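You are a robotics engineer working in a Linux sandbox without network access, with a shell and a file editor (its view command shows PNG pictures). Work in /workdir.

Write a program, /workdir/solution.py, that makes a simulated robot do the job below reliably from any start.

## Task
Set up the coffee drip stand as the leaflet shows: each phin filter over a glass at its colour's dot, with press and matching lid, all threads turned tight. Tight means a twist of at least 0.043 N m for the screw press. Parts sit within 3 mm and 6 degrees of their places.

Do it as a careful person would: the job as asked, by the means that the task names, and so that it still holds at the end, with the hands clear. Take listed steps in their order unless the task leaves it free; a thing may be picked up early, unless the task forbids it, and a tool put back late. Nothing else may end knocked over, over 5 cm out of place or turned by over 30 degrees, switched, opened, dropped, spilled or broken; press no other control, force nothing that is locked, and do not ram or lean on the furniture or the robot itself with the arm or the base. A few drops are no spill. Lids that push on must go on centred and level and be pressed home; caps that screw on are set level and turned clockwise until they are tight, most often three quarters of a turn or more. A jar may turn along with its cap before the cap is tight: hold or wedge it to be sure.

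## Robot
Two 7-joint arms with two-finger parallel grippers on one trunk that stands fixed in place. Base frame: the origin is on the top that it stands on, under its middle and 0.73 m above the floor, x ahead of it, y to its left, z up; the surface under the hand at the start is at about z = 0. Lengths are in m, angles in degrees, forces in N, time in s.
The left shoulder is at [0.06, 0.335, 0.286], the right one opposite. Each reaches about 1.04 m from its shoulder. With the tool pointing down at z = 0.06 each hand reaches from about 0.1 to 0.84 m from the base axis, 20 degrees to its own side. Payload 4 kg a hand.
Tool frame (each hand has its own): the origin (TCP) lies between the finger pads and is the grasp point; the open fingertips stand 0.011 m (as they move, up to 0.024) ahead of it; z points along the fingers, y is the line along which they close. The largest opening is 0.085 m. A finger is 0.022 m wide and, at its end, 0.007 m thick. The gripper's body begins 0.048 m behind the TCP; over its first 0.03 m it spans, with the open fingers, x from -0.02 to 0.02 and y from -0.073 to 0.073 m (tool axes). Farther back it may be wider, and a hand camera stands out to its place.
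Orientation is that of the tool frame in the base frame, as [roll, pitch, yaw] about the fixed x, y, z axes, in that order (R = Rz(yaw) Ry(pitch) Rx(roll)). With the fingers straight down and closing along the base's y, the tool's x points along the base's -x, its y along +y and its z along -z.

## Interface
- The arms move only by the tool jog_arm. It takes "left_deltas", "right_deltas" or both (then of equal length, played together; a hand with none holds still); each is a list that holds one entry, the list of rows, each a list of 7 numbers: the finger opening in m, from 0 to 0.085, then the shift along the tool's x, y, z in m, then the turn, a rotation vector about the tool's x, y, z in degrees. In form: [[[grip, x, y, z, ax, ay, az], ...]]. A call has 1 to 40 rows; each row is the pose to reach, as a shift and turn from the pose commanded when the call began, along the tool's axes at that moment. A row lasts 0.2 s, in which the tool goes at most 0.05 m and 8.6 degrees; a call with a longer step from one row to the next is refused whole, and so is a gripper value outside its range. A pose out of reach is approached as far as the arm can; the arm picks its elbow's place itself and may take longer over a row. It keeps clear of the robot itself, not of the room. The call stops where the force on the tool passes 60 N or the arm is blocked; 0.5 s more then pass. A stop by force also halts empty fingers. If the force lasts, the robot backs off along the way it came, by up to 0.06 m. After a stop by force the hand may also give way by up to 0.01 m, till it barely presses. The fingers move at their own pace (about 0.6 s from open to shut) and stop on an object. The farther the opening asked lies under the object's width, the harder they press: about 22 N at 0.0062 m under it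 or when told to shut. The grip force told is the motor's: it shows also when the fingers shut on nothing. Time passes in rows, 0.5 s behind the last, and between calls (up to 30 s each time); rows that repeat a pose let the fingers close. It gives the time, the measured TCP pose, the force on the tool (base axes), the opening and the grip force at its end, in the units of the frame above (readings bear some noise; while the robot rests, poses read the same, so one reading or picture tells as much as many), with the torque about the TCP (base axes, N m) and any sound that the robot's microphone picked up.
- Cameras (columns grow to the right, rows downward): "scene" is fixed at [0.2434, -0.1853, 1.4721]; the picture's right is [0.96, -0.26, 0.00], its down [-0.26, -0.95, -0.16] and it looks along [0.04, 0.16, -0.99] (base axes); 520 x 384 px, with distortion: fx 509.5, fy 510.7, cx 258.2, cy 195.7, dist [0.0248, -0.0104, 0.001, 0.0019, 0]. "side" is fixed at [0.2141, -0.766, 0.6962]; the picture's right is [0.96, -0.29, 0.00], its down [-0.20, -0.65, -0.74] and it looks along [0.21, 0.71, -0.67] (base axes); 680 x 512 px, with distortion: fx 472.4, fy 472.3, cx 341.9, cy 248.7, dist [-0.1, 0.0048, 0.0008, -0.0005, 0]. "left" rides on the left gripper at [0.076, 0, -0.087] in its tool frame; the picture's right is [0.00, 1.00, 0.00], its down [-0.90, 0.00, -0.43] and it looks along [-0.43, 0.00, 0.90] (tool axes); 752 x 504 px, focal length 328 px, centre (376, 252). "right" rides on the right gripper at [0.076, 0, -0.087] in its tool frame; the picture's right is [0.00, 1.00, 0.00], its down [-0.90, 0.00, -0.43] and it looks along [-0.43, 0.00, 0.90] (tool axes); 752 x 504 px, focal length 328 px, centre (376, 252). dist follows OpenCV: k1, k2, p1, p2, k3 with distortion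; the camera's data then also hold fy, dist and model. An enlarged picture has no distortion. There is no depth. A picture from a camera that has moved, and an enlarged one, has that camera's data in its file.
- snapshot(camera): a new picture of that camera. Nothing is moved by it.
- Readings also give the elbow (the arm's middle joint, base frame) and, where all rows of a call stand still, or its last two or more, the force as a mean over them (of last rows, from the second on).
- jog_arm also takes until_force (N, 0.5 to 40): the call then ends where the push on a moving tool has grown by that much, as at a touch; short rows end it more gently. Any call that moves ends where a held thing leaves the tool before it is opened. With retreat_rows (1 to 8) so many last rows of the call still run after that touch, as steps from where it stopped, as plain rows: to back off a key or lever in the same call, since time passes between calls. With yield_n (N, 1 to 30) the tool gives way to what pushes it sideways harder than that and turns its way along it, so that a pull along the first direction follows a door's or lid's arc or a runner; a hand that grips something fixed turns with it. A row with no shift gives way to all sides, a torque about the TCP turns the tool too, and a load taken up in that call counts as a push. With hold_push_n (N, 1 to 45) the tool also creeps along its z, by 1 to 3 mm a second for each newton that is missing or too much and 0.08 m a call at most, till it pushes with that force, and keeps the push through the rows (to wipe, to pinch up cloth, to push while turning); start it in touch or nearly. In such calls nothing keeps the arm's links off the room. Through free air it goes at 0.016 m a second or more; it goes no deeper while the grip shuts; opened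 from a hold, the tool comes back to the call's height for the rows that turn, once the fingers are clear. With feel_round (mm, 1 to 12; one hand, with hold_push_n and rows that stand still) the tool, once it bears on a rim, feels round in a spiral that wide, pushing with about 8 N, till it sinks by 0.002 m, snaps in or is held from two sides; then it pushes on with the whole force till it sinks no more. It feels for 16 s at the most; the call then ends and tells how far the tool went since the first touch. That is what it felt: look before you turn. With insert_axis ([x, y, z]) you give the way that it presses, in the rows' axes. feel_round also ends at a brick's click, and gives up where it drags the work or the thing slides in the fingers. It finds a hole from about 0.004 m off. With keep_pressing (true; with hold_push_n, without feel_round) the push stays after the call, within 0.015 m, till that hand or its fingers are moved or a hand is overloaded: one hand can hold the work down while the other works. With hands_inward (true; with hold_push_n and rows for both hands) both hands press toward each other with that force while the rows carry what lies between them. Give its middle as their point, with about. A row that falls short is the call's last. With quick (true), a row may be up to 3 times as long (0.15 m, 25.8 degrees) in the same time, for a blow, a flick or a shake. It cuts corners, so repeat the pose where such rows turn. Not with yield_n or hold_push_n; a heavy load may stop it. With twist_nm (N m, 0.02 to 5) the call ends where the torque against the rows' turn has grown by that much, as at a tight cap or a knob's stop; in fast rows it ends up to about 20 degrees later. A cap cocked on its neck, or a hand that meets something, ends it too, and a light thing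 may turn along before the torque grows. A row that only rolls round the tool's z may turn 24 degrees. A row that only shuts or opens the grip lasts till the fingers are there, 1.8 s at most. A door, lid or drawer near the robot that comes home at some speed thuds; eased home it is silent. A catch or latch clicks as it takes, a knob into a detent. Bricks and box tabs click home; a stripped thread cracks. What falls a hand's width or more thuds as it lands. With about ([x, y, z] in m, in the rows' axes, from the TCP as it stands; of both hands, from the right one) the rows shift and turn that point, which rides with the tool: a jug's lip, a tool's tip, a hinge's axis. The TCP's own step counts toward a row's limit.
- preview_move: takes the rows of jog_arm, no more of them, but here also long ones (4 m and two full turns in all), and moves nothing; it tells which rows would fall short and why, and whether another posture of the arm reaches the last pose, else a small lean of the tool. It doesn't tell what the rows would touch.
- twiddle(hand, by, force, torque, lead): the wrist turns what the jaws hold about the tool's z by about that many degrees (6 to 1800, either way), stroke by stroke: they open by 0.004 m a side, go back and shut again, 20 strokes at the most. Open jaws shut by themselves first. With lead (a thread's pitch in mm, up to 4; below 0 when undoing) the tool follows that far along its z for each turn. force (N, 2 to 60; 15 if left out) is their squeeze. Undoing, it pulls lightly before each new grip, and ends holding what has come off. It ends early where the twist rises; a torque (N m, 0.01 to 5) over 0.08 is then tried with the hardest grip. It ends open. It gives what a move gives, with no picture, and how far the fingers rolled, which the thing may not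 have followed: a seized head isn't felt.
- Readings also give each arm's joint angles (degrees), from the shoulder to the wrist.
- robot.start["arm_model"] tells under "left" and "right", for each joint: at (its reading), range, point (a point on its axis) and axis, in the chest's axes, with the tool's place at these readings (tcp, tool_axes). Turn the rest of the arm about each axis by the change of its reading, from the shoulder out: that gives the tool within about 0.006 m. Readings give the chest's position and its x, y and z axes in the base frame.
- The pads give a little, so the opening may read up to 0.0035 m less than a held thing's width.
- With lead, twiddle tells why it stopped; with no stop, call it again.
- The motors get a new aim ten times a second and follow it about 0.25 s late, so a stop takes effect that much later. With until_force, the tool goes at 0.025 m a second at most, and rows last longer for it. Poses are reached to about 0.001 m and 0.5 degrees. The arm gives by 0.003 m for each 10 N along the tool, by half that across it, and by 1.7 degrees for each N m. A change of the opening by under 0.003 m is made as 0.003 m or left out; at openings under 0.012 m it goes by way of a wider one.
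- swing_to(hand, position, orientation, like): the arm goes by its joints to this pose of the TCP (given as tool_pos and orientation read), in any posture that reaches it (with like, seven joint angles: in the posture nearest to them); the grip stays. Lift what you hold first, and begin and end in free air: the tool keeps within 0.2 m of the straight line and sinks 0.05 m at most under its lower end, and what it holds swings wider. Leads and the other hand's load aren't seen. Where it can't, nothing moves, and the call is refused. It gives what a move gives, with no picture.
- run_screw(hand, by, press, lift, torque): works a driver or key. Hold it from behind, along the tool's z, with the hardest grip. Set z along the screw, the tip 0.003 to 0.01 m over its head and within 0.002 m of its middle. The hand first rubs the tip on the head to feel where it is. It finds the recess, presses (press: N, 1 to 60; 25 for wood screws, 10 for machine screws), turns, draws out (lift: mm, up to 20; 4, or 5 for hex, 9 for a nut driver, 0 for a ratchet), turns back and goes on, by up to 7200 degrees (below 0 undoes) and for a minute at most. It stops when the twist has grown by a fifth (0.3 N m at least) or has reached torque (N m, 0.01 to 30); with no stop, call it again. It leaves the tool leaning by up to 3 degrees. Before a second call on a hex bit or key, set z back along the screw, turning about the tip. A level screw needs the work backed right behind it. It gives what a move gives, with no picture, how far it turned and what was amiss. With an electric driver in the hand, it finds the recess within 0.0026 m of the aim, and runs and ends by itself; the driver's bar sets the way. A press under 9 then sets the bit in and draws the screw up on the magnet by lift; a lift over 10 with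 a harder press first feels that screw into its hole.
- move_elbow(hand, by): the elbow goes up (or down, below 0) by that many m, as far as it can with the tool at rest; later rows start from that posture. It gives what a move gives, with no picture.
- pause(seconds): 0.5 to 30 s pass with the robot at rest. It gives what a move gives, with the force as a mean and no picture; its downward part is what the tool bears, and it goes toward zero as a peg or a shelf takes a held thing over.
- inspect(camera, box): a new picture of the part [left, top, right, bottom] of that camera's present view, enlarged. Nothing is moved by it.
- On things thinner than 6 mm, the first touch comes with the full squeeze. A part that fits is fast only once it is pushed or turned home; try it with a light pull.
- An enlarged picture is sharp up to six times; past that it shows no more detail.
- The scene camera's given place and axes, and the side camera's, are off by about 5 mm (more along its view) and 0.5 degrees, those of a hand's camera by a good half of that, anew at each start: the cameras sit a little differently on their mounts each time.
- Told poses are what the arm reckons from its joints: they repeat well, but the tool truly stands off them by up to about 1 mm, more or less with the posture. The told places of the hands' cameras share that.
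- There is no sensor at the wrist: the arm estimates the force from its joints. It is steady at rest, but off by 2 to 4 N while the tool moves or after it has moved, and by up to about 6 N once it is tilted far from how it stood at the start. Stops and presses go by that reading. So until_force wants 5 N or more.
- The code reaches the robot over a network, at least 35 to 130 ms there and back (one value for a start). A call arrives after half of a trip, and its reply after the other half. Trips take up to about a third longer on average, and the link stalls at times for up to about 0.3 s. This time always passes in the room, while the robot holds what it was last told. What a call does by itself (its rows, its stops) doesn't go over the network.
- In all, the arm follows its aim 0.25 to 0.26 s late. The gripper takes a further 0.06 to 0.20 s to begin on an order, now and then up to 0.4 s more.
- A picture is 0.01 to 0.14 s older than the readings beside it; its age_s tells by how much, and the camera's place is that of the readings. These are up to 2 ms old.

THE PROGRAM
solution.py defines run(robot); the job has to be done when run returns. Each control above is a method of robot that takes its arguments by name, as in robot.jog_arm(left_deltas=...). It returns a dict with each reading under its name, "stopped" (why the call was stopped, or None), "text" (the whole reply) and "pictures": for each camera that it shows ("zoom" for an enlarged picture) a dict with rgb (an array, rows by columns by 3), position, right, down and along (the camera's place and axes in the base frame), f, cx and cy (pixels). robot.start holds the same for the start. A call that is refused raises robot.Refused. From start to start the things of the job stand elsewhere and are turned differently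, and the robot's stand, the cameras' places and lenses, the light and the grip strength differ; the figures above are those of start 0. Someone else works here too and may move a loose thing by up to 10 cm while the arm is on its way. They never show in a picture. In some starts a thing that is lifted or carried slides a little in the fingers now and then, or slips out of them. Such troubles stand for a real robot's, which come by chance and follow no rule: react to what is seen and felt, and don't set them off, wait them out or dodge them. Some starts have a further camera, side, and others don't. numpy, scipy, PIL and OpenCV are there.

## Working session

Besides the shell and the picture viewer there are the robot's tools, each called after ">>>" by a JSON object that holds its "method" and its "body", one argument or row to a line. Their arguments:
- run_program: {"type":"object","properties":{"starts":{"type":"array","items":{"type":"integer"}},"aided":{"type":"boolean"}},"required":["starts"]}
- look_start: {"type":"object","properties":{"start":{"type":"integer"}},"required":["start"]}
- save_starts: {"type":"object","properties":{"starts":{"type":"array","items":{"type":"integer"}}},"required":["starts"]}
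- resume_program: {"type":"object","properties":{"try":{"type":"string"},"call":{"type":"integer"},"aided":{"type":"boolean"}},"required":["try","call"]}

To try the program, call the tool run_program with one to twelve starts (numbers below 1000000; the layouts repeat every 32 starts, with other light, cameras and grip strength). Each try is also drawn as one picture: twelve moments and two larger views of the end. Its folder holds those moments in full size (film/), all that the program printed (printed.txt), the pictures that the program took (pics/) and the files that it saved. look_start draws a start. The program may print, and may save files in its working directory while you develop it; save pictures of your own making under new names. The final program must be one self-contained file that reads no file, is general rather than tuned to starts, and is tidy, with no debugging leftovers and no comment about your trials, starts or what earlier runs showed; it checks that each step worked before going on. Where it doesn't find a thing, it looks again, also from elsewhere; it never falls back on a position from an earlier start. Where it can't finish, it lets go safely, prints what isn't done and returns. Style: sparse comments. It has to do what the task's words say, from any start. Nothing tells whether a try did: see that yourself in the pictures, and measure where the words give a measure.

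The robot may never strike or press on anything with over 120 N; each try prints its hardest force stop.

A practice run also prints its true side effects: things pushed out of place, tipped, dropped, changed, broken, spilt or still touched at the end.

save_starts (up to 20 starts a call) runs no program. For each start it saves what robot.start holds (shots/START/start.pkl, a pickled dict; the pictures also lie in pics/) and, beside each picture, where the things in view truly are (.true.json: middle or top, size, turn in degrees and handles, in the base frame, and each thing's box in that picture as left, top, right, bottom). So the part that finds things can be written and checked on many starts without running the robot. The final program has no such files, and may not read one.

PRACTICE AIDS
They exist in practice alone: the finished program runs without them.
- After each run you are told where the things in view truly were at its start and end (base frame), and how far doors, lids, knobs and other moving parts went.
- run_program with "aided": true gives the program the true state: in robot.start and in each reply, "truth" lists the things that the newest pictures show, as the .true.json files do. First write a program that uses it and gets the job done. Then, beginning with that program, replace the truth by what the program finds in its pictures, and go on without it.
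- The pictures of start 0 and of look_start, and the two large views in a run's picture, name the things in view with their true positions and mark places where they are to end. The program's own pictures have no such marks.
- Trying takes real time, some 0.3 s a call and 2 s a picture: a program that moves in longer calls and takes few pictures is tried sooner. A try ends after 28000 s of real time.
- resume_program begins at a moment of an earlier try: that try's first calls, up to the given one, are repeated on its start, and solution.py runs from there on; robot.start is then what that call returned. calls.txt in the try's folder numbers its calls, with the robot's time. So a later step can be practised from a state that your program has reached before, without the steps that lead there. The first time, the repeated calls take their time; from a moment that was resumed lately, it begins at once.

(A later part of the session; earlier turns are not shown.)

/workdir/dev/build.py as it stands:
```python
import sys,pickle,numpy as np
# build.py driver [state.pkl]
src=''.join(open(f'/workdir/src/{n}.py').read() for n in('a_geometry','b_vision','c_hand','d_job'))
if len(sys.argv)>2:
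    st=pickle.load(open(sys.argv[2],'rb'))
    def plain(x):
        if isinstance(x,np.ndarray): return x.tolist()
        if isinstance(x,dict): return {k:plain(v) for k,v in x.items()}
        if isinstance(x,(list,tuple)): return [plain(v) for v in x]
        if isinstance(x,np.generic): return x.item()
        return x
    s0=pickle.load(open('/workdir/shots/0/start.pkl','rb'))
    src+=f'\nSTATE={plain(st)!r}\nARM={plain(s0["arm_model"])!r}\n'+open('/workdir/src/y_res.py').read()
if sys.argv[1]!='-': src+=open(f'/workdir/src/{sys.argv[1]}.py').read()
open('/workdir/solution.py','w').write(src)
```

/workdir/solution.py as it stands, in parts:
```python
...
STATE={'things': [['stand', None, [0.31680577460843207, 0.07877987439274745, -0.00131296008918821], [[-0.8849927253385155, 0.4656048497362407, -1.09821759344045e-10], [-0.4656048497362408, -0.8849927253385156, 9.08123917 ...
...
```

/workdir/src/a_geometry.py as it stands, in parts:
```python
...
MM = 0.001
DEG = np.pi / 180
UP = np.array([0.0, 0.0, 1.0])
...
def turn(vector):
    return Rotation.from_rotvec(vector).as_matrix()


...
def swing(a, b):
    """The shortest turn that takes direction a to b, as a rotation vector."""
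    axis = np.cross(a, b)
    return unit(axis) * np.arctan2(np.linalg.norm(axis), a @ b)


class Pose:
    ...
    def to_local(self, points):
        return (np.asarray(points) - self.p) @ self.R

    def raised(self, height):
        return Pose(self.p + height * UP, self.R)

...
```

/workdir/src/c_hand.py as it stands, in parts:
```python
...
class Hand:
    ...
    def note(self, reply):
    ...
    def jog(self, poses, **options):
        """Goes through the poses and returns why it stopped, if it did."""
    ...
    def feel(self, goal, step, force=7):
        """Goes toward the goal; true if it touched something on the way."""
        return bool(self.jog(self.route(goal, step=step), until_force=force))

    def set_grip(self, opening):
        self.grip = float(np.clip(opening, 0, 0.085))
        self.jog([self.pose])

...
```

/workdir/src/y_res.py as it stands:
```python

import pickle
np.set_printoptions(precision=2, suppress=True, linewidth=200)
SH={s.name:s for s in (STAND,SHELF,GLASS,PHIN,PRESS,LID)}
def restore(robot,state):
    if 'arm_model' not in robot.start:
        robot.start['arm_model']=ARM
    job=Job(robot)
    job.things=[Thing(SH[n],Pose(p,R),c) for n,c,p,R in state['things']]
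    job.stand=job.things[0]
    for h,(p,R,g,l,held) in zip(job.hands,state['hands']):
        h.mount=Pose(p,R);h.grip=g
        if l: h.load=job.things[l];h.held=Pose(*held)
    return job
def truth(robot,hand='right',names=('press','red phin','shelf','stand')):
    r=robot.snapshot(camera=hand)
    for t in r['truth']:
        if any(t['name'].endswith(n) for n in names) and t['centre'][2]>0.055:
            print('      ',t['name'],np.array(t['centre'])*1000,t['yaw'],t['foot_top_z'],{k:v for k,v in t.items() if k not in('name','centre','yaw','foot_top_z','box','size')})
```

```bash
cd /workdir; cat > src/z_exp3.py <<'EOF'
def run(robot):
    job=restore(robot,STATE); h=job.right
    phin=[t for t in job.things if str(t)=='red phin'][0]
    press=h.load
    def rel(): return phin.pose.to_local((h.pose@h.held).p)/MM
    t=h.feel(h.pose.raised(-0.05),1.5*MM,6); print(t,rel(),h.force,h.torque)
    def tr():
        T=robot.snapshot(camera='right')['truth']
        a=[t for t in T if t['name']=='red phin'][0]; b=[t for t in T if t['name']=='screw press' and t['centre'][2]>0.1][0]
        print('     phin',a['centre'],a['yaw'],a['tilt'],'press',b['centre'],b['yaw'],b['foot_top_z'])
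        return b['foot_top_z'][0]
    z0=tr(); base=h.pose; h.load=None
    def rows(rs,**kw):
        r=h.note(robot.jog_arm(right_deltas=[rs],**kw))
        print(r['t'],rel(),h.force,h.torque,h.opening,round(h.joints[6]/DEG),[l[:90] for l in r['text'].split('\n') if not l.startswith(('left','right','chest','t:'))])
    z=z0
    for k in range(30):
        by=160 if k==0 else 280
        n=int(np.ceil(by/24))
        rows([[0,0,0,0.003,0,0,0]]+[[0,0,0,0.003+0.0006*j/n,0,0,by*j/n] for j in range(1,n+1)])
        rows([[0,0,0,-0.0036,0,0,0],[0.025,0,0,-0.0036,0,0,0]]+[[0.025,0,0,-0.0036,0,0,-280*j/12] for j in range(1,13)])
        z=tr()
        h.grip=0.025
        h.jog([Pose((*base.p[:2],base.p[2]+max(z-z0,-0.011)),turn(swing(h.pose.axis,-UP))@h.pose.R)])
        h.set_grip(0)
EOF
python3 dev/build.py z_exp3 runs/008_start0/state.pkl
```

```text
(no output)
```

>>> {"method": "resume_program", "body": {
  "try": "008_start0",
  "call": 168,
  "aided": true
}}

```text
start 0: the program ran to its end; ended at 579 s after 152 calls; force stops 0; side effects: ph press1 is still touched; picture: runs/012_start0/film.png
truly, at the start (base frame, m): drip stand middle [0.318, 0.079, 0.059], turned -152.0 degrees; filter shelf middle [0.294, -0.381, 0.021], turned -4.0 degrees; drip glass middle [0.208, -0.196, 0.042], turned -94.0 degrees; gold phin middle [0.355, 0.304, 0.037], turned -90.0 degrees; gold phin lid middle [0.462, 0.434, 0.025], turned -90.0 degrees; drip glass middle [0.308, -0.204, 0.042], turned -94.0 degrees; red phin middle [0.462, 0.304, 0.037], turned -90.0 degrees; red phin lid middle [0.248, 0.434, 0.025], turned -90.0 degrees; drip glass middle [0.407, -0.212, 0.042], turned -94.0 degrees; blue phin middle [0.248, 0.304, 0.037],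 turned -90.0 degrees; blue phin lid middle [0.355, 0.434, 0.025], turned -90.0 degrees; screw press middle [0.201, -0.283, 0.032], turned -94.0 degrees; screw press middle [0.301, -0.29, 0.032], turned -94.0 degrees; screw press middle [0.401, -0.298, 0.032], turned -94.0 degrees; table chilli sauce bottle flip cap middle [0.43, 0.699, 0.177], turned to -0.0 degrees (shut 0.0, open 150.0); table chilli sauce bottle middle [0.43, 0.7, 0.091], turned 20.0 degrees
truly, at the end (base frame, m): drip stand middle [0.318, 0.08, 0.059], turned -152.0 degrees; filter shelf middle [0.318, 0.08, 0.104], turned 28.0 degrees; drip glass middle [0.388, 0.117, 0.049], turned -108.0 degrees; gold phin middle [0.389, 0.119, 0.131], turned -122.0 degrees; gold phin lid middle [0.462, 0.434, 0.025], turned -90.0 degrees; drip glass middle [0.318, 0.079, 0.049], turned -63.0 degrees; red phin middle [0.318, 0.081, 0.131], turned 94.0 degrees; red phin lid middle [0.248, 0.434, 0.025], turned -90.0 degrees; drip glass middle [0.247, 0.041, 0.049], turned -63.0 degrees; blue phin middle [0.247, 0.044, 0.131], turned 178.0 degrees; blue phin lid middle [0.355, 0.434, 0.025], turned -90.0 degrees; screw press middle [0.201, -0.283, 0.032], turned -94.0 degrees; screw press middle [0.318, 0.081, 0.15], turned 153.0 degrees; screw press middle [0.401, -0.298, 0.032], turned -94.0 degrees; phin tray middle [0.355, 0.389, 0.007], turned -90.0 degrees; tea cup middle [0.23, 0.758, 0.041], turned 176.0 degrees
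truly, parts that move: table chilli sauce bottle flip cap turns from 0 (shut) to 150 (open) degrees: -0 at the start, -0 to -0 on the way, -0 at the end
] [ 0.3 -2.7 -1.4] [ 0.4   0.07 -0.08] 0.0257 76 []
     phin [0.318, 0.081, 0.131] -87.0 0 press [0.318, 0.081, 0.15] -28.0 [0.124, 0.176]
469.7 [ 0.4 -2.2 23.1] [ 0.1 -2.6  5.4] [0.05 0.14 0.19] 0.0175 -114 []
474.5 [ 0.4  -1.1  24.11] [-0.6 -1.7 -1. ] [0.29 0.12 0.1 ] 0.0257 76 []
     phin [0.318, 0.081, 0.131] 2.0 0 press [0.318, 0.081, 0.15] 62.0 [0.124, 0.176]
480.9 [ 0.65 -1.64 22.91] [-1.  -2.8  5. ] [0.48 0.13 0.01] 0.0172 -116 []
485.9 [ 0.87 -1.34 23.71] [ 2.  -2.2 -0.4] [0.34 0.2  0.03] 0.0257 76 []
     phin [0.318, 0.081, 0.131] 93.0 0 press [0.318, 0.081, 0.15] 152.0 [0.124, 0.176]
492.3 [-0.46 -1.35 23.41] [ 0.4 -1.2  6.3] [0.35 0.26 0.17] 0.0172 -115 []
497.2 [-0.68 -0.05 24.21] [-0.4 -0.5 -0.3] [ 0.06  0.03 -0.01] 0.0257 77 []
     phin [0.319, 0.081, 0.131] -178.0 0 press [0.319, 0.081, 0.15] -118.0 [0.124, 0.176]
503.6 [ 0.7  -2.19 22.8 ] [-0.9 -4.9  5.5] [0.35 0.02 0.09] 0.0172 -116 []
508.5 [ 0.32 -2.28 23.8 ] [ 1.5 -2.1 -0.3] [0.26 0.31 0.04] 0.0257 76 []
     phin [0.319, 0.081, 0.131] -87.0 0 press [0.319, 0.081, 0.15] -27.0 [0.124, 0.176]
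515.1 [ 0.62 -0.73 23.41] [ 1.2 -2.   5.5] [0.09 0.33 0.13] 0.0172 -114 []
520.0 [ 1.03 -0.05 23.41] [ 0.6 -2.  -0.7] [0.28 0.22 0.08] 0.0257 77 []
     phin [0.318, 0.081, 0.131] 2.0 0 press [0.318, 0.081, 0.15] 62.0 [0.124, 0.176]
526.4 [-0.01 -2.   23.2 ] [ 0.7 -0.5  4.7] [0.12 0.04 0.05] 0.0172 -116 []
531.3 [ 0.16 -0.93 25.01] [ 0.6 -1.3 -0.7] [0.24 0.08 0.06] 0.0257 77 []
     phin [0.317, 0.08, 0.131] 93.0 0 press [0.317, 0.08, 0.15] 153.0 [0.124, 0.176]
537.7 [-0.54 -1.69 22.41] [ 0.6 -2.6  6.2] [0.21 0.22 0.11] 0.0172 -114 []
542.6 [ 0.24 -0.91 23.01] [-0.1 -0.3 -1.3] [-0.05  0.04 -0.05] 0.0257 77 []
     phin [0.318, 0.08, 0.131] -177.0 0 press [0.318, 0.08, 0.15] -117.0 [0.124, 0.176]
549.0 [ 0.46 -2.37 23.01] [ 0.3 -2.2  4.1] [ 0.29 -0.06  0.07] 0.0175 -116 []
553.9 [-0.16 -1.49 24.71] [ 1.3 -2.  -1.3] [0.38 0.22 0.03] 0.0257 76 []
     phin [0.318, 0.081, 0.131] -88.0 0 press [0.318, 0.081, 0.15] -28.0 [0.124, 0.176]
560.5 [ 0.76 -1.37 22.41] [-0.6 -3.1  4.2] [ 0.12  0.13 -0.04] 0.0175 -115 []
565.4 [ 0.19 -0.2  23.31] [ 0.4 -0.8 -0.9] [-0.01 -0.07 -0.02] 0.0257 77 []
     phin [0.318, 0.081, 0.131] 1.0 0 press [0.318, 0.081, 0.15] 61.0 [0.124, 0.176]
572.0 [ 1.26 -1.55 23.1 ] [ 0.7 -3.2  5.1] [0.17 0.16 0.01] 0.0172 -116 []
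576.9 [ 0.76 -1.19 24.2 ] [ 0.7 -2.6 -0.7] [0.29 0.13 0.14] 0.0257 76 []
     phin [0.317, 0.081, 0.131] 94.0 0 press [0.317, 0.081, 0.15] 153.0 [0.124, 0.176]
```

```bash
cd /workdir; cat runs/012_start0/printed.txt
```

```text
True [-0.32 -0.65 28.92] [ 1.1 -2.   0.7] [0.34 0.29 0.22]
     phin [0.319, 0.08, 0.131] -107.0 0 press [0.319, 0.081, 0.155] -48.0 [0.129, 0.181]
240.1 [-1.26 -1.41 28.03] [ 3.  -2.9  6.1] [0.39 0.43 0.1 ] 0.0175 -111 []
245.6 [-0.67 -0.57 29.05] [ 2.  -1.9  1. ] [0.35 0.26 0.07] 0.0257 77 []
     phin [0.319, 0.08, 0.131] -108.0 0 press [0.319, 0.08, 0.154] 153.0 [0.128, 0.18]
252.0 [ 0.38 -2.05 26.71] [ 0.6 -3.1  5.4] [0.27 0.16 0.14] 0.0179 -116 []
256.9 [ 0.07 -1.8  27.6 ] [ 0.8 -1.8 -0.8] [0.25 0.3  0.1 ] 0.025 78 []
     phin [0.319, 0.081, 0.131] -109.0 0 press [0.319, 0.081, 0.154] -126.0 [0.128, 0.18]
263.6 [ 0.05 -1.35 27.01] [ 0.1 -3.4  4.9] [0.37 0.36 0.23] 0.0179 -116 []
268.6 [-0.2   0.03 28.32] [ 1.9 -1.4 -1.2] [0.3  0.25 0.07] 0.025 78 []
     phin [0.318, 0.081, 0.131] -110.0 0 press [0.318, 0.081, 0.153] -46.0 [0.127, 0.179]
275.1 [ 0.78 -2.23 25.6 ] [ 1.2 -2.3  4.3] [0.48 0.23 0.05] 0.0172 -116 []
280.1 [ 0.17 -1.74 26.6 ] [ 0.7 -2.7 -0.5] [0.44 0.21 0.18] 0.0257 78 []
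     phin [0.318, 0.081, 0.131] -111.0 0 press [0.318, 0.081, 0.153] 34.0 [0.127, 0.179]
286.6 [ 1.26 -1.13 26.11] [ 1.2 -1.3  4.3] [ 0.14  0.15 -0.07] 0.0175 -116 []
291.6 [ 0.48 -0.74 26.81] [ 1.9 -1.5 -2. ] [ 0.17  0.24 -0.02] 0.0246 78 []
     phin [0.318, 0.081, 0.131] -112.0 0 press [0.318, 0.081, 0.152] 115.0 [0.126, 0.178]
297.9 [ 0.03 -1.79 24.91] [ 0.7 -3.   5.1] [0.38 0.17 0.18] 0.0179 -116 []
302.9 [ 0.95 -0.53 25.91] [ 1.6 -1.4 -0.6] [0.26 0.27 0.09] 0.025 78 []
     phin [0.317, 0.081, 0.131] -113.0 0 press [0.317, 0.081, 0.151] -165.0 [0.125, 0.177]
309.2 [-0.16 -2.14 23.6 ] [ 1.  -0.5  4.4] [-0.05  0.15  0.08] 0.0175 -116 []
314.1 [ 0.3  -0.73 25.21] [ 1.3 -1.6  0.2] [0.4  0.34 0.09] 0.0257 78 []
     phin [0.318, 0.08, 0.131] -113.0 0 press [0.318, 0.08, 0.151] -85.0 [0.125, 0.177]
320.5 [ 0.12 -2.22 23.9 ] [ 0.5 -3.8  8.3] [ 0.36  0.21 -0.02] 0.0175 -115 []
325.4 [-0.25 -1.06 24.21] [ 0.2 -1.9 -0.7] [ 0.34 -0.02  0.28] 0.0257 76 []
     phin [0.319, 0.081, 0.131] -115.0 0 press [0.319, 0.081, 0.15] -2.0 [0.124, 0.176]
331.8 [ 0.62 -1.61 24.11] [-1.4 -5.1  5.8] [0.22 0.08 0.04] 0.0179 -116 []
337.1 [-0.19 -1.03 25.01] [ 2.  -1.  -0.7] [0.15 0.33 0.09] 0.025 77 []
     phin [0.318, 0.082, 0.131] 21.0 0 press [0.318, 0.082, 0.15] 81.0 [0.124, 0.176]
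343.5 [ 0.61 -1.47 23.01] [ 0.2 -5.6  4. ] [ 0.48 -0.01  0.14] 0.0179 -115 []
348.4 [ 0.82 -0.66 23.41] [ 1.1 -2.1 -0.5] [0.35 0.25 0.17] 0.025 75 []
     phin [0.318, 0.081, 0.131] 102.0 0 press [0.318, 0.081, 0.15] 161.0 [0.124, 0.176]
354.7 [ 0.43 -1.82 23.71] [ 1.3 -3.5  7.2] [0.27 0.19 0.1 ] 0.0175 -114 []
359.6 [ 0.11 -1.27 24.31] [ 2.2 -2.7  0.7] [0.39 0.36 0.09] 0.0257 78 []
     phin [0.318, 0.081, 0.131] -175.0 0 press [0.318, 0.081, 0.15] -115.0 [0.124, 0.176]
366.0 [ 0.45 -1.44 22.91] [ 0.2 -5.   5.2] [ 0.38 -0.07  0.15] 0.0175 -115 []
370.9 [ 0.56 -1.77 23.41] [ 0.4 -1.7  0.4] [0.29 0.04 0.13] 0.0257 75 []
     phin [0.318, 0.081, 0.131] -88.0 0 press [0.318, 0.081, 0.15] -28.0 [0.124, 0.176]
377.4 [ 0.26 -1.37 23.21] [-0.4 -3.7  6.3] [0.28 0.05 0.07] 0.0175 -114 []
382.5 [ 0.24  0.16 23.72] [-0.2 -0.7 -0.5] [0.   0.07 0.21] 0.0257 78 []
     phin [0.318, 0.081, 0.131] 2.0 0 press [0.318, 0.081, 0.15] 61.0 [0.124, 0.176]
388.9 [ 0.7  -2.19 23.1 ] [ 0.3 -3.   3.4] [ 0.35  0.26 -0.03] 0.0172 -116 []
393.9 [ 0.64 -0.85 24.51] [ 1.6 -1.6 -0.1] [0.32 0.2  0.18] 0.0257 76 []
     phin [0.318, 0.081, 0.131] 92.0 0 press [0.318, 0.081, 0.15] 152.0 [0.124, 0.176]
400.4 [ 0.33 -2.3  22.3 ] [ 0.7 -4.3  3.3] [0.48 0.27 0.14] 0.0175 -114 []
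405.5 [ 0.3  -0.84 24.21] [ 1.2 -0.5  0.1] [-0.09  0.22 -0.03] 0.0257 76 []
     phin [0.318, 0.081, 0.131] -178.0 0 press [0.318, 0.081, 0.15] -118.0 [0.124, 0.176]
412.1 [ 0.73 -2.06 22.11] [ 0.8 -4.   5.3] [0.36 0.59 0.08] 0.0172 -116 []
417.0 [ 0.07 -1.02 23.41] [ 1.2 -2.6 -0.7] [0.26 0.2  0.04] 0.0257 76 []
     phin [0.318, 0.081, 0.131] -86.0 0 press [0.318, 0.081, 0.15] -27.0 [0.124, 0.176]
423.6 [ 0.08 -2.21 22.6 ] [ 0.2 -2.7  2.7] [ 0.36  0.   -0.02] 0.0172 -114 []
428.4 [ 0.35 -0.77 24.01] [ 0.5 -3.3  0.4] [0.39 0.11 0.07] 0.0257 76 []
     phin [0.318, 0.081, 0.131] 2.0 0 press [0.318, 0.081, 0.15] 62.0 [0.124, 0.176]
435.0 [ 0.71 -2.24 22.6 ] [-0.1 -3.   6.2] [0.19 0.   0.17] 0.0172 -116 []
440.1 [ 0.79 -1.6  23.2 ] [ 1.  -1.4 -0.1] [0.19 0.24 0.18] 0.0257 77 []
     phin [0.318, 0.081, 0.131] 93.0 0 press [0.318, 0.081, 0.15] 152.0 [0.124, 0.176]
446.5 [-0.24 -1.16 23.31] [-1.9 -3.6  4.9] [0.29 0.06 0.13] 0.0172 -114 []
451.4 [-0.24  0.11 24.22] [ 1.6 -1.6 -0.2] [ 0.14  0.3  -0.01] 0.0257 77 []
     phin [0.318, 0.081, 0.131] -178.0 0 press [0.318, 0.081, 0.15] -118.0 [0.124, 0.176]
458.2 [ 0.62 -2.55 23.  ] [-0.1 -2.6  4.3] [0.27 0.31 0.06] 0.0172 -116 []
463.1 [ 0.61 -1.03 23.91] [ 0.3 -2.7 -1.4] [ 0.4   0.07 -0.08] 0.0257 76 []
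     phin [0.318, 0.081, 0.131] -87.0 0 press [0.318, 0.081, 0.15] -28.0 [0.124, 0.176]
469.7 [ 0.4 -2.2 23.1] [ 0.1 -2.6  5.4] [0.05 0.14 0.19] 0.0175 -114 []
474.5 [ 0.4  -1.1  24.11] [-0.6 -1.7 -1. ] [0.29 0.12 0.1 ] 0.0257 76 []
     phin [0.318, 0.081, 0.131] 2.0 0 press [0.318, 0.081, 0.15] 62.0 [0.124, 0.176]
480.9 [ 0.65 -1.64 22.91] [-1.  -2.8  5. ] [0.48 0.13 0.01] 0.0172 -116 []
485.9 [ 0.87 -1.34 23.71] [ 2.  -2.2 -0.4] [0.34 0.2  0.03] 0.0257 76 []
     phin [0.318, 0.081, 0.131] 93.0 0 press [0.318, 0.081, 0.15] 152.0 [0.124, 0.176]
492.3 [-0.46 -1.35 23.41] [ 0.4 -1.2  6.3] [0.35 0.26 0.17] 0.0172 -115 []
497.2 [-0.68 -0.05 24.21] [-0.4 -0.5 -0.3] [ 0.06  0.03 -0.01] 0.0257 77 []
     phin [0.319, 0.081, 0.131] -178.0 0 press [0.319, 0.081, 0.15] -118.0 [0.124, 0.176]
503.6 [ 0.7  -2.19 22.8 ] [-0.9 -4.9  5.5] [0.35 0.02 0.09] 0.0172 -116 []
508.5 [ 0.32 -2.28 23.8 ] [ 1.5 -2.1 -0.3] [0.26 0.31 0.04] 0.0257 76 []
     phin [0.319, 0.081, 0.131] -87.0 0 press [0.319, 0.081, 0.15] -27.0 [0.124, 0.176]
515.1 [ 0.62 -0.73 23.41] [ 1.2 -2.   5.5] [0.09 0.33 0.13] 0.0172 -114 []
520.0 [ 1.03 -0.05 23.41] [ 0.6 -2.  -0.7] [0.28 0.22 0.08] 0.0257 77 []
     phin [0.318, 0.081, 0.131] 2.0 0 press [0.318, 0.081, 0.15] 62.0 [0.124, 0.176]
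526.4 [-0.01 -2.   23.2 ] [ 0.7 -0.5  4.7] [0.12 0.04 0.05] 0.0172 -116 []
531.3 [ 0.16 -0.93 25.01] [ 0.6 -1.3 -0.7] [0.24 0.08 0.06] 0.0257 77 []
     phin [0.317, 0.08, 0.131] 93.0 0 press [0.317, 0.08, 0.15] 153.0 [0.124, 0.176]
537.7 [-0.54 -1.69 22.41] [ 0.6 -2.6  6.2] [0.21 0.22 0.11] 0.0172 -114 []
542.6 [ 0.24 -0.91 23.01] [-0.1 -0.3 -1.3] [-0.05  0.04 -0.05] 0.0257 77 []
     phin [0.318, 0.08, 0.131] -177.0 0 press [0.318, 0.08, 0.15] -117.0 [0.124, 0.176]
549.0 [ 0.46 -2.37 23.01] [ 0.3 -2.2  4.1] [ 0.29 -0.06  0.07] 0.0175 -116 []
553.9 [-0.16 -1.49 24.71] [ 1.3 -2.  -1.3] [0.38 0.22 0.03] 0.0257 76 []
     phin [0.318, 0.081, 0.131] -88.0 0 press [0.318, 0.081, 0.15] -28.0 [0.124, 0.176]
560.5 [ 0.76 -1.37 22.41] [-0.6 -3.1  4.2] [ 0.12  0.13 -0.04] 0.0175 -115 []
565.4 [ 0.19 -0.2  23.31] [ 0.4 -0.8 -0.9] [-0.01 -0.07 -0.02] 0.0257 77 []
     phin [0.318, 0.081, 0.131] 1.0 0 press [0.318, 0.081, 0.15] 61.0 [0.124, 0.176]
572.0 [ 1.26 -1.55 23.1 ] [ 0.7 -3.2  5.1] [0.17 0.16 0.01] 0.0172 -116 []
576.9 [ 0.76 -1.19 24.2 ] [ 0.7 -2.6 -0.7] [0.29 0.13 0.14] 0.0257 76 []
     phin [0.317, 0.081, 0.131] 94.0 0 press [0.317, 0.081, 0.15] 153.0 [0.124, 0.176]
```

```bash
cd /workdir; grep -n "" runs/012_start0/calls.txt | sed -n '165,225p' | tr '\n' ';'; grep -E "err" runs/007_start0/printed.txt | cut -c1-200 | awk '{print}' | head -40
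```

```text
165:165 228.3 s jog_arm;166:166 229.1 s jog_arm;167:167 229.8 s jog_arm;168:168 230.6 s jog_arm;169:169 236.6 s jog_arm;170:170 236.7 s snapshot;171:171 240.1 s jog_arm;172:172 245.6 s jog_arm;173:173 245.7 s snapshot;174:174 246.5 s jog_arm;175:175 247.5 s jog_arm;176:176 252.0 s jog_arm;177:177 256.9 s jog_arm;178:178 257.0 s snapshot;179:179 257.9 s jog_arm;180:180 259.1 s jog_arm;181:181 263.6 s jog_arm;182:182 268.6 s jog_arm;183:183 268.6 s snapshot;184:184 269.4 s jog_arm;185:185 270.6 s jog_arm;186:186 275.1 s jog_arm;187:187 280.1 s jog_arm;188:188 280.1 s snapshot;189:189 280.9 s jog_arm;190:190 282.1 s jog_arm;191:191 286.6 s jog_arm;192:192 291.6 s jog_arm;193:193 291.6 s snapshot;194:194 292.4 s jog_arm;195:195 293.4 s jog_arm;196:196 297.9 s jog_arm;197:197 302.9 s jog_arm;198:198 302.9 s snapshot;199:199 303.7 s jog_arm;200:200 304.7 s jog_arm;201:201 309.2 s jog_arm;202:202 314.1 s jog_arm;203:203 314.2 s snapshot;204:204 315.0 s jog_arm;205:205 316.0 s jog_arm;206:206 320.5 s jog_arm;207:207 325.4 s jog_arm;208:208 325.5 s snapshot;209:209 326.3 s jog_arm;210:210 327.3 s jog_arm;211:211 331.8 s jog_arm;212:212 337.1 s jog_arm;213:213 337.2 s snapshot;214:214 338.0 s jog_arm;215:215 339.0 s jog_arm;216:216 343.5 s jog_arm;217:217 348.4 s jog_arm;218:218 348.5 s snapshot;219:219 349.3 s jog_arm;220:220 350.3 s jog_arm;221:221 354.7 s jog_arm;222:222 359.6 s jog_arm;223:223 359.7 s snapshot;224:224 360.5 s jog_arm;225:225 361.5 s jog_arm;9.6 [0. 0. 0.] err [0. 0. 0.] [0. 0. 0.] [ 1.  -1.2 -1.6] [0.31 0.16 0.04]
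10.4 [0. 0. 0.] err [ 0.   0.  -0.1] [0. 0. 0.] [ 1.  -1.3 -1.6] [0.33 0.16 0.04]
11.2 [0.3 0.  0. ] err [-0.2  0.  -0.1] [0. 0. 0.] [ 1.  -1.2 -1.6] [0.31 0.16 0.04]
12.0 [0.3 0.  0. ] err [-0.5  0.  -0.1] [0. 0. 0.] [ 1.  -1.3 -1.6] [0.32 0.16 0.03]
12.8 [0.3 0.  0. ] err [ 0.  -0.5  0.1] [0. 0. 0.] [ 1.2 -1.6 -1. ] [0.31 0.21 0.02]
13.6 [0.3 0.  0. ] err [-0.4 -0.5  0. ] [-0.09  0.05  0.  ] [ 1.2 -1.5 -1. ] [0.29 0.22 0.02]
14.3 [-0.3  0.   0. ] err [-0.1 -0.5  0. ] [0. 0. 0.] [ 1.3 -1.5 -1.1] [0.29 0.23 0.02]
15.1 [-0.3  0.   0. ] err [ 0.2 -0.5  0. ] [0. 0. 0.] [ 1.1 -1.5 -1. ] [0.29 0.21 0.02]
15.9 [-0.3  0.   0. ] err [-0.6  0.1  0.1] [-0.09  0.05  0.  ] [ 1.4 -3.  -0.4] [ 0.43  0.21 -0.13]
16.7 [-0.3  0.   0. ] err [-0.1  0.   0.3] [0. 0. 0.] [ 1.3 -3.  -0.4] [ 0.43  0.2  -0.12]
17.4 [0.  0.3 0. ] err [-0.1 -0.3  0.2] [0. 0. 0.] [ 1.2 -3.  -0.4] [ 0.43  0.18 -0.12]
18.2 [0.  0.3 0. ] err [0.1 0.4 0. ] [0. 0. 0.] [ 1.3 -2.2 -0.2] [ 0.33  0.28 -0.03]
19.0 [0.  0.3 0. ] err [ 0.1 -0.   0. ] [0. 0. 0.] [ 1.4 -2.3 -0.2] [ 0.35  0.29 -0.03]
19.8 [ 0.  -0.3  0. ] err [0.1 0.3 0. ] [0. 0. 0.] [ 1.5 -2.2 -0.2] [ 0.34  0.3  -0.03]
20.6 [ 0.  -0.3  0. ] err [0.1 0.6 0. ] [0. 0. 0.] [ 1.5 -2.1 -0.2] [ 0.32  0.3  -0.03]
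21.4 [ 0.  -0.3  0. ] err [-0.1 -0.1 -0.2] [0. 0. 0.] [ 1.4 -1.8 -0.4] [ 0.31  0.31 -0.02]
22.1 [ 0.  -0.3  0. ] err [-0.1  0.3 -0.2] [0. 0. 0.] [ 1.4 -1.9 -0.3] [ 0.32  0.31 -0.01]
22.9 [0. 0. 0.] err [-0.1  0.3 -0.2] [0. 0. 0.] [ 1.4 -1.8 -0.4] [ 0.29  0.31 -0.01]
23.9 [  0.   0. -10.] err [ 0.1  0.4 -0.4] [-0.09  0.05  0.  ] [ 0.8 -2.6 -2.4] [ 0.44  0.09 -0.1 ]
24.9 [  0.   0. -10.] err [-0.2  0.1 -0.6] [-0.09  0.05  0.  ] [ 1.3 -2.9  0.1] [0.41 0.17 0.09]
25.9 [  0.   0. -10.] err [-0.3 -0.2  0.3] [-0.09  0.05  0.  ] [ 0.2 -2.4  0.1] [0.34 0.09 0.13]
26.9 [ 0.5  0.  -3. ] err [-0.9  0.2  0.5] [-0.09  0.05  0.  ] [ 0.  -0.7  0.8] [0.11 0.23 0.11]
27.9 [ 0.  0. -3.] err [-0.7  0.1  0. ] [-0.09  0.05  0.  ] [ 0.1 -0.7  1.3] [0.25 0.11 0.15]
28.9 [ 0.   0.5 -3. ] err [-0.2 -0.1  0.5] [0. 0. 0.] [ 0.3 -0.8  0. ] [0.19 0.09 0.2 ]
29.8 [ 0.  0. -3.] err [-0.1 -0.  -0.8] [-0.09  0.05  0.  ] [ 0.9 -1.9 -1.1] [0.2  0.08 0.12]
30.8 [-0.5 -0.5 -3. ] err [0.1 0.5 0.2] [-0.09  0.05  0.  ] [ 1.5 -1.5 -1.3] [0.22 0.19 0.09]
31.8 [ 0.  0. -3.] err [0.1 0.1 0. ] [-0.09  0.05  0.  ] [ 0.4 -2.  -1.5] [0.28 0.04 0.  ]
32.8 [ 0.  0. -3.] err [-0.1  0.5 -0.2] [0. 0. 0.] [ 1.2 -2.  -1.4] [0.3  0.36 0.07]
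33.8 [0. 0. 0.] err [-0.   0.3 -0.1] [0. 0. 0.] [ 1.2 -2.  -1.4] [0.3  0.32 0.06]
34.7 [ 0.  0. 20.] err [-0.1  0.3  0.1] [0. 0. 0.] [ 0.9 -3.5 -1.4] [0.54 0.1  0.11]
35.7 [ 0.  0. 20.] err [0.1 0.4 0.8] [0. 0. 0.] [-0.3 -2.3 -1.6] [ 0.32 -0.04  0.06]
36.7 [  0.   0. -20.] err [ 0.1 -0.5  0. ] [-0.09  0.05  0.  ] [ 0.  -3.9  0.2] [ 0.49  0.03 -0.04]
37.7 [20.  0.  0.] err [0.  0.3 0.3] [-0.04  0.14 -0.  ] [ 1.  -1.3 -0.9] [0.12 0.19 0.05]
38.6 [  0.   0. -10.] err [-0.1  0.4  0.3] [-0.09  0.05  0.  ] [ 0.6 -2.   0.5] [0.27 0.03 0.14]
39.6 [ 0. 20.  0.] err [-0.6 -0.   0.1] [-0.09  0.05  0.  ] [ 0.  -2.8  0.4] [ 0.6  -0.13  0.17]
40.6 [  0.   0. -10.] err [-0.1  0.1  0. ] [-0.09  0.05  0.  ] [ 1.3 -1.7 -0.3] [0.2  0.19 0.01]
```

```bash
cd /workdir; cat > src/z_exp3.py <<'EOF'
def run(robot):
    job=restore(robot,STATE); h=job.right
    phin=[t for t in job.things if str(t)=='red phin'][0]
    def rel(): return phin.pose.to_local((h.pose@h.held).p)/MM
    def tr():
        T=robot.snapshot(camera='right')['truth']
        a=[t for t in T if t['name']=='red phin'][0]; b=[t for t in T if t['name']=='screw press' and t['centre'][2]>0.1][0]
        print('     phin',a['centre'],a['yaw'],a['tilt'],'press',b['centre'],b['yaw'],b['foot_top_z'],'REL',(b['yaw']-a['yaw'])%360)
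        return b['foot_top_z'][0]
    h.load=None
    def show(r):
        h.note(r)
        print(r['t'],rel(),h.force,h.torque,h.opening,r['right_grasp_force'],round(h.joints[6]/DEG),[l[:150] for l in r['text'].split('\n') if not l.startswith(('left','right','chest','t:'))])
    def rows(rs,**kw): show(robot.jog_arm(right_deltas=[rs],**kw))
    tr()
    for d,by in ((0.5,60),(1.5,20),(3,20),(4.5,20),(6,20),(8,20),(10,20),(13,20),(16,20)):
        d*=MM
        print('push',d/MM)
        rows([[0,0,0,d,0,0,0]]*3)
        n=int(by/4)
        rows([[0,0,0,0,0,0,by*j/n] for j in range(1,n+1)])
        tr()
        rows([[0,0,0,-d,0,0,0],[0.025,0,0,-d,0,0,0],[0.025,0,0,-d,0,0,-20]])
        rows([[0,0,0,0,0,0,0]])
EOF
python3 dev/build.py z_exp3 runs/008_start0/state.pkl
```

```text
(no output)
```

>>> {"method": "resume_program", "body": {
  "try": "012_start0",
  "call": 210,
  "aided": true
}}

```text
start 0: the program ran to its end; ended at 379 s after 46 calls; force stops 0; side effects: ph press1 is still touched; picture: runs/013_start0/film.png
truly, at the start (base frame, m): drip stand middle [0.318, 0.079, 0.059], turned -152.0 degrees; filter shelf middle [0.294, -0.381, 0.021], turned -4.0 degrees; drip glass middle [0.208, -0.196, 0.042], turned -94.0 degrees; gold phin middle [0.355, 0.304, 0.037], turned -90.0 degrees; gold phin lid middle [0.462, 0.434, 0.025], turned -90.0 degrees; drip glass middle [0.308, -0.204, 0.042], turned -94.0 degrees; red phin middle [0.462, 0.304, 0.037], turned -90.0 degrees; red phin lid middle [0.248, 0.434, 0.025], turned -90.0 degrees; drip glass middle [0.407, -0.212, 0.042], turned -94.0 degrees; blue phin middle [0.248, 0.304, 0.037], turned -90.0 degrees; blue phin lid middle [0.355, 0.434, 0.025], turned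 -90.0 degrees; screw press middle [0.201, -0.283, 0.032], turned -94.0 degrees; screw press middle [0.301, -0.29, 0.032], turned -94.0 degrees; screw press middle [0.401, -0.298, 0.032], turned -94.0 degrees; table chilli sauce bottle flip cap middle [0.43, 0.699, 0.177], turned to -0.0 degrees (shut 0.0, open 150.0); table chilli sauce bottle middle [0.43, 0.7, 0.091], turned 20.0 degrees
truly, at the end (base frame, m): drip stand middle [0.318, 0.079, 0.059], turned -152.0 degrees; filter shelf middle [0.319, 0.079, 0.104], turned 28.0 degrees; drip glass middle [0.388, 0.117, 0.049], turned -108.0 degrees; gold phin middle [0.39, 0.118, 0.131], turned -122.0 degrees; gold phin lid middle [0.462, 0.434, 0.025], turned -90.0 degrees; drip glass middle [0.318, 0.079, 0.049], turned -63.0 degrees; red phin middle [0.318, 0.08, 0.131], turned 163.0 degrees; red phin lid middle [0.248, 0.434, 0.025], turned -90.0 degrees; drip glass middle [0.247, 0.041, 0.049], turned -63.0 degrees; blue phin middle [0.248, 0.043, 0.131], turned 177.0 degrees; blue phin lid middle [0.355, 0.434, 0.025], turned -90.0 degrees; screw press middle [0.201, -0.283, 0.032], turned -94.0 degrees; screw press middle [0.318, 0.08, 0.15], turned -137.0 degrees; screw press middle [0.401, -0.298, 0.032], turned -94.0 degrees; phin tray middle [0.355, 0.389, 0.007], turned -90.0 degrees; tea cup middle [0.23, 0.758, 0.041], turned 176.0 degrees
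truly, parts that move: table chilli sauce bottle flip cap turns from 0 (shut) to 150 (open) degrees: -0 at the start, -0 to -0 on the way, -0 at the end
6 24.71] [-0.1 -4.6 10.5] [0.22 0.22 0.26] 0.0179 21.5 30 []
348.8 [ 1.47 -1.32 23.91] [ 0.9 -2.7  6.6] [0.19 0.3  0.15] 0.0175 22.1 12 []
     phin [0.318, 0.081, 0.131] -169.0 0 press [0.318, 0.081, 0.15] -110.0 [0.124, 0.176] REL 59.0
350.4 [ 1.2  -0.8  24.31] [ 0.5 -1.5 -0.8] [0.13 0.22 0.25] 0.0257 0.0 30 []
351.4 [ 1.17 -0.71 24.31] [ 0.2 -1.9 -0.6] [0.17 0.17 0.26] 0.0175 21.4 30 []
push 6.0
352.6 [ 1.17 -0.93 24.21] [-0.3 -3.8 10.6] [0.07 0.2  0.26] 0.0175 21.8 30 []
354.2 [ 1.59 -1.55 23.81] [ 2.3 -1.9 10.8] [0.25 0.35 0.2 ] 0.0179 21.5 11 []
     phin [0.318, 0.081, 0.131] 172.0 0 press [0.318, 0.081, 0.15] -128.0 [0.124, 0.176] REL 60.0
355.9 [ 1.05 -1.16 24.51] [ 0.4 -1.8  0. ] [0.39 0.14 0.01] 0.025 0.2 29 []
356.9 [ 1.32 -0.87 24.11] [-0.7 -1.7 -0.6] [0.3  0.06 0.05] 0.0179 21.5 29 []
push 8.0
358.1 [ 1.55 -1.12 24.01] [-1.1 -3.8 12.3] [0.18 0.08 0.03] 0.0179 22.4 29 []
359.7 [ 1.73 -1.97 22.1 ] [ 1.4 -2.3 11.8] [0.33 0.3  0.21] 0.0175 21.8 10 []
     phin [0.318, 0.081, 0.131] 165.0 0 press [0.318, 0.081, 0.15] -135.0 [0.124, 0.176] REL 60.0
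361.3 [ 1.08 -0.38 24.81] [ 0.2 -2.7  0.5] [0.44 0.03 0.11] 0.0257 0.0 28 []
362.5 [ 1.25 -1.27 24.81] [ 1.8 -2.1  0.4] [ 0.29  0.3  -0.02] 0.0179 21.8 28 []
push 10.0
363.7 [ 1.14 -1.57 24.01] [ 1.3 -4.2 17.1] [0.42 0.25 0.15] 0.0179 22.2 28 []
365.2 [ 1.45 -1.79 20.61] [ 0.8 -2.  10.6] [0.17 0.16 0.08] 0.0172 21.7 10 []
     phin [0.319, 0.081, 0.131] 164.0 0 press [0.319, 0.081, 0.15] -137.0 [0.124, 0.176] REL 59.0
366.9 [ 1.49 -0.97 24.01] [-0.5 -3.3  0.6] [ 0.55 -0.17  0.09] 0.0257 0.1 27 []
368.0 [ 1.59 -0.94 23.91] [-0.7 -3.5  0.9] [ 0.52 -0.12  0.1 ] 0.0179 21.7 27 []
push 13.0
369.2 [ 1.56 -1.62 21.41] [-0.5 -6.1 17.9] [0.53 0.09 0.05] 0.0179 22.1 27 []
370.8 [ 1.42 -1.99 17.9 ] [ 0.  -2.3 10.5] [ 0.28 -0.12  0.27] 0.0172 21.5 8 []
     phin [0.319, 0.08, 0.131] 163.0 0 press [0.319, 0.08, 0.15] -137.0 [0.124, 0.176] REL 60.0
372.4 [ 1.6  -0.92 24.61] [ 0.3 -2.9 -0.1] [0.51 0.13 0.15] 0.0254 0.1 27 []
373.6 [ 1.38 -0.81 24.51] [ 0.2 -3.4 -0.2] [0.55 0.13 0.14] 0.0179 21.8 27 []
push 16.0
374.8 [ 1.67 -1.55 18.6 ] [-1.7 -4.5 18.9] [ 0.21 -0.03  0.09] 0.0175 21.8 27 []
376.4 [ 1.14 -1.9  14.6 ] [ 0.5 -3.  11.6] [ 0.29 -0.09  0.17] 0.0172 21.8 8 []
     phin [0.319, 0.08, 0.131] 163.0 0 press [0.319, 0.08, 0.15] -138.0 [0.124, 0.176] REL 59.0
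378.2 [ 1.69 -0.17 24.81] [ 3.2 -2.1 -1. ] [0.24 0.51 0.02] 0.0254 0.0 26 []
379.1 [ 1.81 -0.23 24.71] [ 3.1 -2.  -0.8] [ 0.24  0.52 -0.03] 0.0179 22.3 26 []
```

```bash
cd /workdir; cat runs/013_start0/printed.txt
```

```text
     phin [0.319, 0.081, 0.131] -115.0 0 press [0.319, 0.081, 0.15] -2.0 [0.124, 0.176] REL 113.0
push 0.5
328.6 [ 1.42 -1.05 24.61] [ 1.  -3.   0.9] [0.32 0.15 0.13] 0.0179 21.7 75 []
332.1 [ 1.51 -0.58 24.51] [ 1.3 -0.8 -0.6] [0.28 0.24 0.04] 0.0179 21.5 22 []
     phin [0.318, 0.08, 0.131] -134.0 0 press [0.318, 0.08, 0.15] -61.0 [0.124, 0.176] REL 73.0
334.1 [ 1.17 -0.75 24.71] [ 1.6 -2.2 -0.9] [0.36 0.24 0.05] 0.025 0.0 35 []
335.0 [ 1.4  -0.86 24.31] [ 1.  -2.2 -1.2] [0.39 0.2  0.04] 0.0175 22.1 35 []
push 1.5
336.2 [ 1.35 -0.88 24.21] [ 0.7 -2.7  1.3] [0.41 0.17 0.03] 0.0175 21.5 35 []
337.8 [ 1.13 -0.69 24.01] [ 0.6 -2.   3.3] [0.3  0.14 0.  ] 0.0175 21.6 18 []
     phin [0.319, 0.08, 0.131] -151.0 0 press [0.319, 0.08, 0.15] -81.0 [0.124, 0.176] REL 70.0
339.4 [ 1.13 -0.67 24.91] [ 0.9 -1.2  0. ] [0.18 0.37 0.08] 0.0257 0.1 31 []
340.3 [ 1.25 -0.74 24.51] [ 1.3 -1.5 -0.3] [0.26 0.36 0.12] 0.0175 21.9 31 []
push 3.0
341.5 [ 1.27 -0.76 24.41] [ 0.8 -2.8  5.5] [0.19 0.34 0.12] 0.0175 22.0 31 []
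343.1 [ 1.88 -0.94 24.31] [ 0.  -3.9  6.3] [0.37 0.16 0.19] 0.0175 21.1 13 []
     phin [0.318, 0.08, 0.131] -161.0 0 press [0.318, 0.08, 0.15] -101.0 [0.124, 0.176] REL 60.0
344.7 [ 1.16 -0.76 23.91] [ 0.9 -2.9  0.4] [0.34 0.29 0.05] 0.0257 0.0 30 []
345.9 [ 1.6  -0.84 24.81] [ 0.2 -2.9  1.1] [0.33 0.21 0.26] 0.0179 22.2 30 []
push 4.5
347.1 [ 1.57 -0.96 24.71] [-0.1 -4.6 10.5] [0.22 0.22 0.26] 0.0179 21.5 30 []
348.8 [ 1.47 -1.32 23.91] [ 0.9 -2.7  6.6] [0.19 0.3  0.15] 0.0175 22.1 12 []
     phin [0.318, 0.081, 0.131] -169.0 0 press [0.318, 0.081, 0.15] -110.0 [0.124, 0.176] REL 59.0
350.4 [ 1.2  -0.8  24.31] [ 0.5 -1.5 -0.8] [0.13 0.22 0.25] 0.0257 0.0 30 []
351.4 [ 1.17 -0.71 24.31] [ 0.2 -1.9 -0.6] [0.17 0.17 0.26] 0.0175 21.4 30 []
push 6.0
352.6 [ 1.17 -0.93 24.21] [-0.3 -3.8 10.6] [0.07 0.2  0.26] 0.0175 21.8 30 []
354.2 [ 1.59 -1.55 23.81] [ 2.3 -1.9 10.8] [0.25 0.35 0.2 ] 0.0179 21.5 11 []
     phin [0.318, 0.081, 0.131] 172.0 0 press [0.318, 0.081, 0.15] -128.0 [0.124, 0.176] REL 60.0
355.9 [ 1.05 -1.16 24.51] [ 0.4 -1.8  0. ] [0.39 0.14 0.01] 0.025 0.2 29 []
356.9 [ 1.32 -0.87 24.11] [-0.7 -1.7 -0.6] [0.3  0.06 0.05] 0.0179 21.5 29 []
push 8.0
358.1 [ 1.55 -1.12 24.01] [-1.1 -3.8 12.3] [0.18 0.08 0.03] 0.0179 22.4 29 []
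359.7 [ 1.73 -1.97 22.1 ] [ 1.4 -2.3 11.8] [0.33 0.3  0.21] 0.0175 21.8 10 []
     phin [0.318, 0.081, 0.131] 165.0 0 press [0.318, 0.081, 0.15] -135.0 [0.124, 0.176] REL 60.0
361.3 [ 1.08 -0.38 24.81] [ 0.2 -2.7  0.5] [0.44 0.03 0.11] 0.0257 0.0 28 []
362.5 [ 1.25 -1.27 24.81] [ 1.8 -2.1  0.4] [ 0.29  0.3  -0.02] 0.0179 21.8 28 []
push 10.0
363.7 [ 1.14 -1.57 24.01] [ 1.3 -4.2 17.1] [0.42 0.25 0.15] 0.0179 22.2 28 []
365.2 [ 1.45 -1.79 20.61] [ 0.8 -2.  10.6] [0.17 0.16 0.08] 0.0172 21.7 10 []
     phin [0.319, 0.081, 0.131] 164.0 0 press [0.319, 0.081, 0.15] -137.0 [0.124, 0.176] REL 59.0
366.9 [ 1.49 -0.97 24.01] [-0.5 -3.3  0.6] [ 0.55 -0.17  0.09] 0.0257 0.1 27 []
368.0 [ 1.59 -0.94 23.91] [-0.7 -3.5  0.9] [ 0.52 -0.12  0.1 ] 0.0179 21.7 27 []
push 13.0
369.2 [ 1.56 -1.62 21.41] [-0.5 -6.1 17.9] [0.53 0.09 0.05] 0.0179 22.1 27 []
370.8 [ 1.42 -1.99 17.9 ] [ 0.  -2.3 10.5] [ 0.28 -0.12  0.27] 0.0172 21.5 8 []
     phin [0.319, 0.08, 0.131] 163.0 0 press [0.319, 0.08, 0.15] -137.0 [0.124, 0.176] REL 60.0
372.4 [ 1.6  -0.92 24.61] [ 0.3 -2.9 -0.1] [0.51 0.13 0.15] 0.0254 0.1 27 []
373.6 [ 1.38 -0.81 24.51] [ 0.2 -3.4 -0.2] [0.55 0.13 0.14] 0.0179 21.8 27 []
push 16.0
374.8 [ 1.67 -1.55 18.6 ] [-1.7 -4.5 18.9] [ 0.21 -0.03  0.09] 0.0175 21.8 27 []
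376.4 [ 1.14 -1.9  14.6 ] [ 0.5 -3.  11.6] [ 0.29 -0.09  0.17] 0.0172 21.8 8 []
     phin [0.319, 0.08, 0.131] 163.0 0 press [0.319, 0.08, 0.15] -138.0 [0.124, 0.176] REL 59.0
378.2 [ 1.69 -0.17 24.81] [ 3.2 -2.1 -1. ] [0.24 0.51 0.02] 0.0254 0.0 26 []
379.1 [ 1.81 -0.23 24.71] [ 3.1 -2.  -0.8] [ 0.24  0.52 -0.03] 0.0179 22.3 26 []
```

```bash
cd /workdir; python3 - <<'EOF'
s=open('src/z_exp3.py').read()
i=s.index("    tr()\n    for d,by")
s=s[:i]+'''    tr()
    base=h.pose
    for d,by,tq,f in ((4,15,0.06,22),(4,15,0.06,22),(4,30,0.06,22),(4,30,0.06,22),(4,30,0.05,22),(4,30,0.08,22),(0,30,0.06,22),(4,30,0.06,15),(4,30,0.06,30),(4,30,0.1,22)):
        d*=MM
        print('push',d/MM,by,tq,f)
        rows([[0,0,0,d,0,0,0]]*3)
        show(robot.twiddle(hand='right',by=by,force=f,torque=tq,lead=0.8))
        tr()
        h.grip=0.025
        h.jog([base.raised(0.001)]); h.jog([base])
        rows([[0,0,0,0,0,0,0]])
'''
open('src/z_exp3.py','w').write(s)
EOF
python3 dev/build.py z_exp3 runs/008_start0/state.pkl
```

```text
(no output)
```

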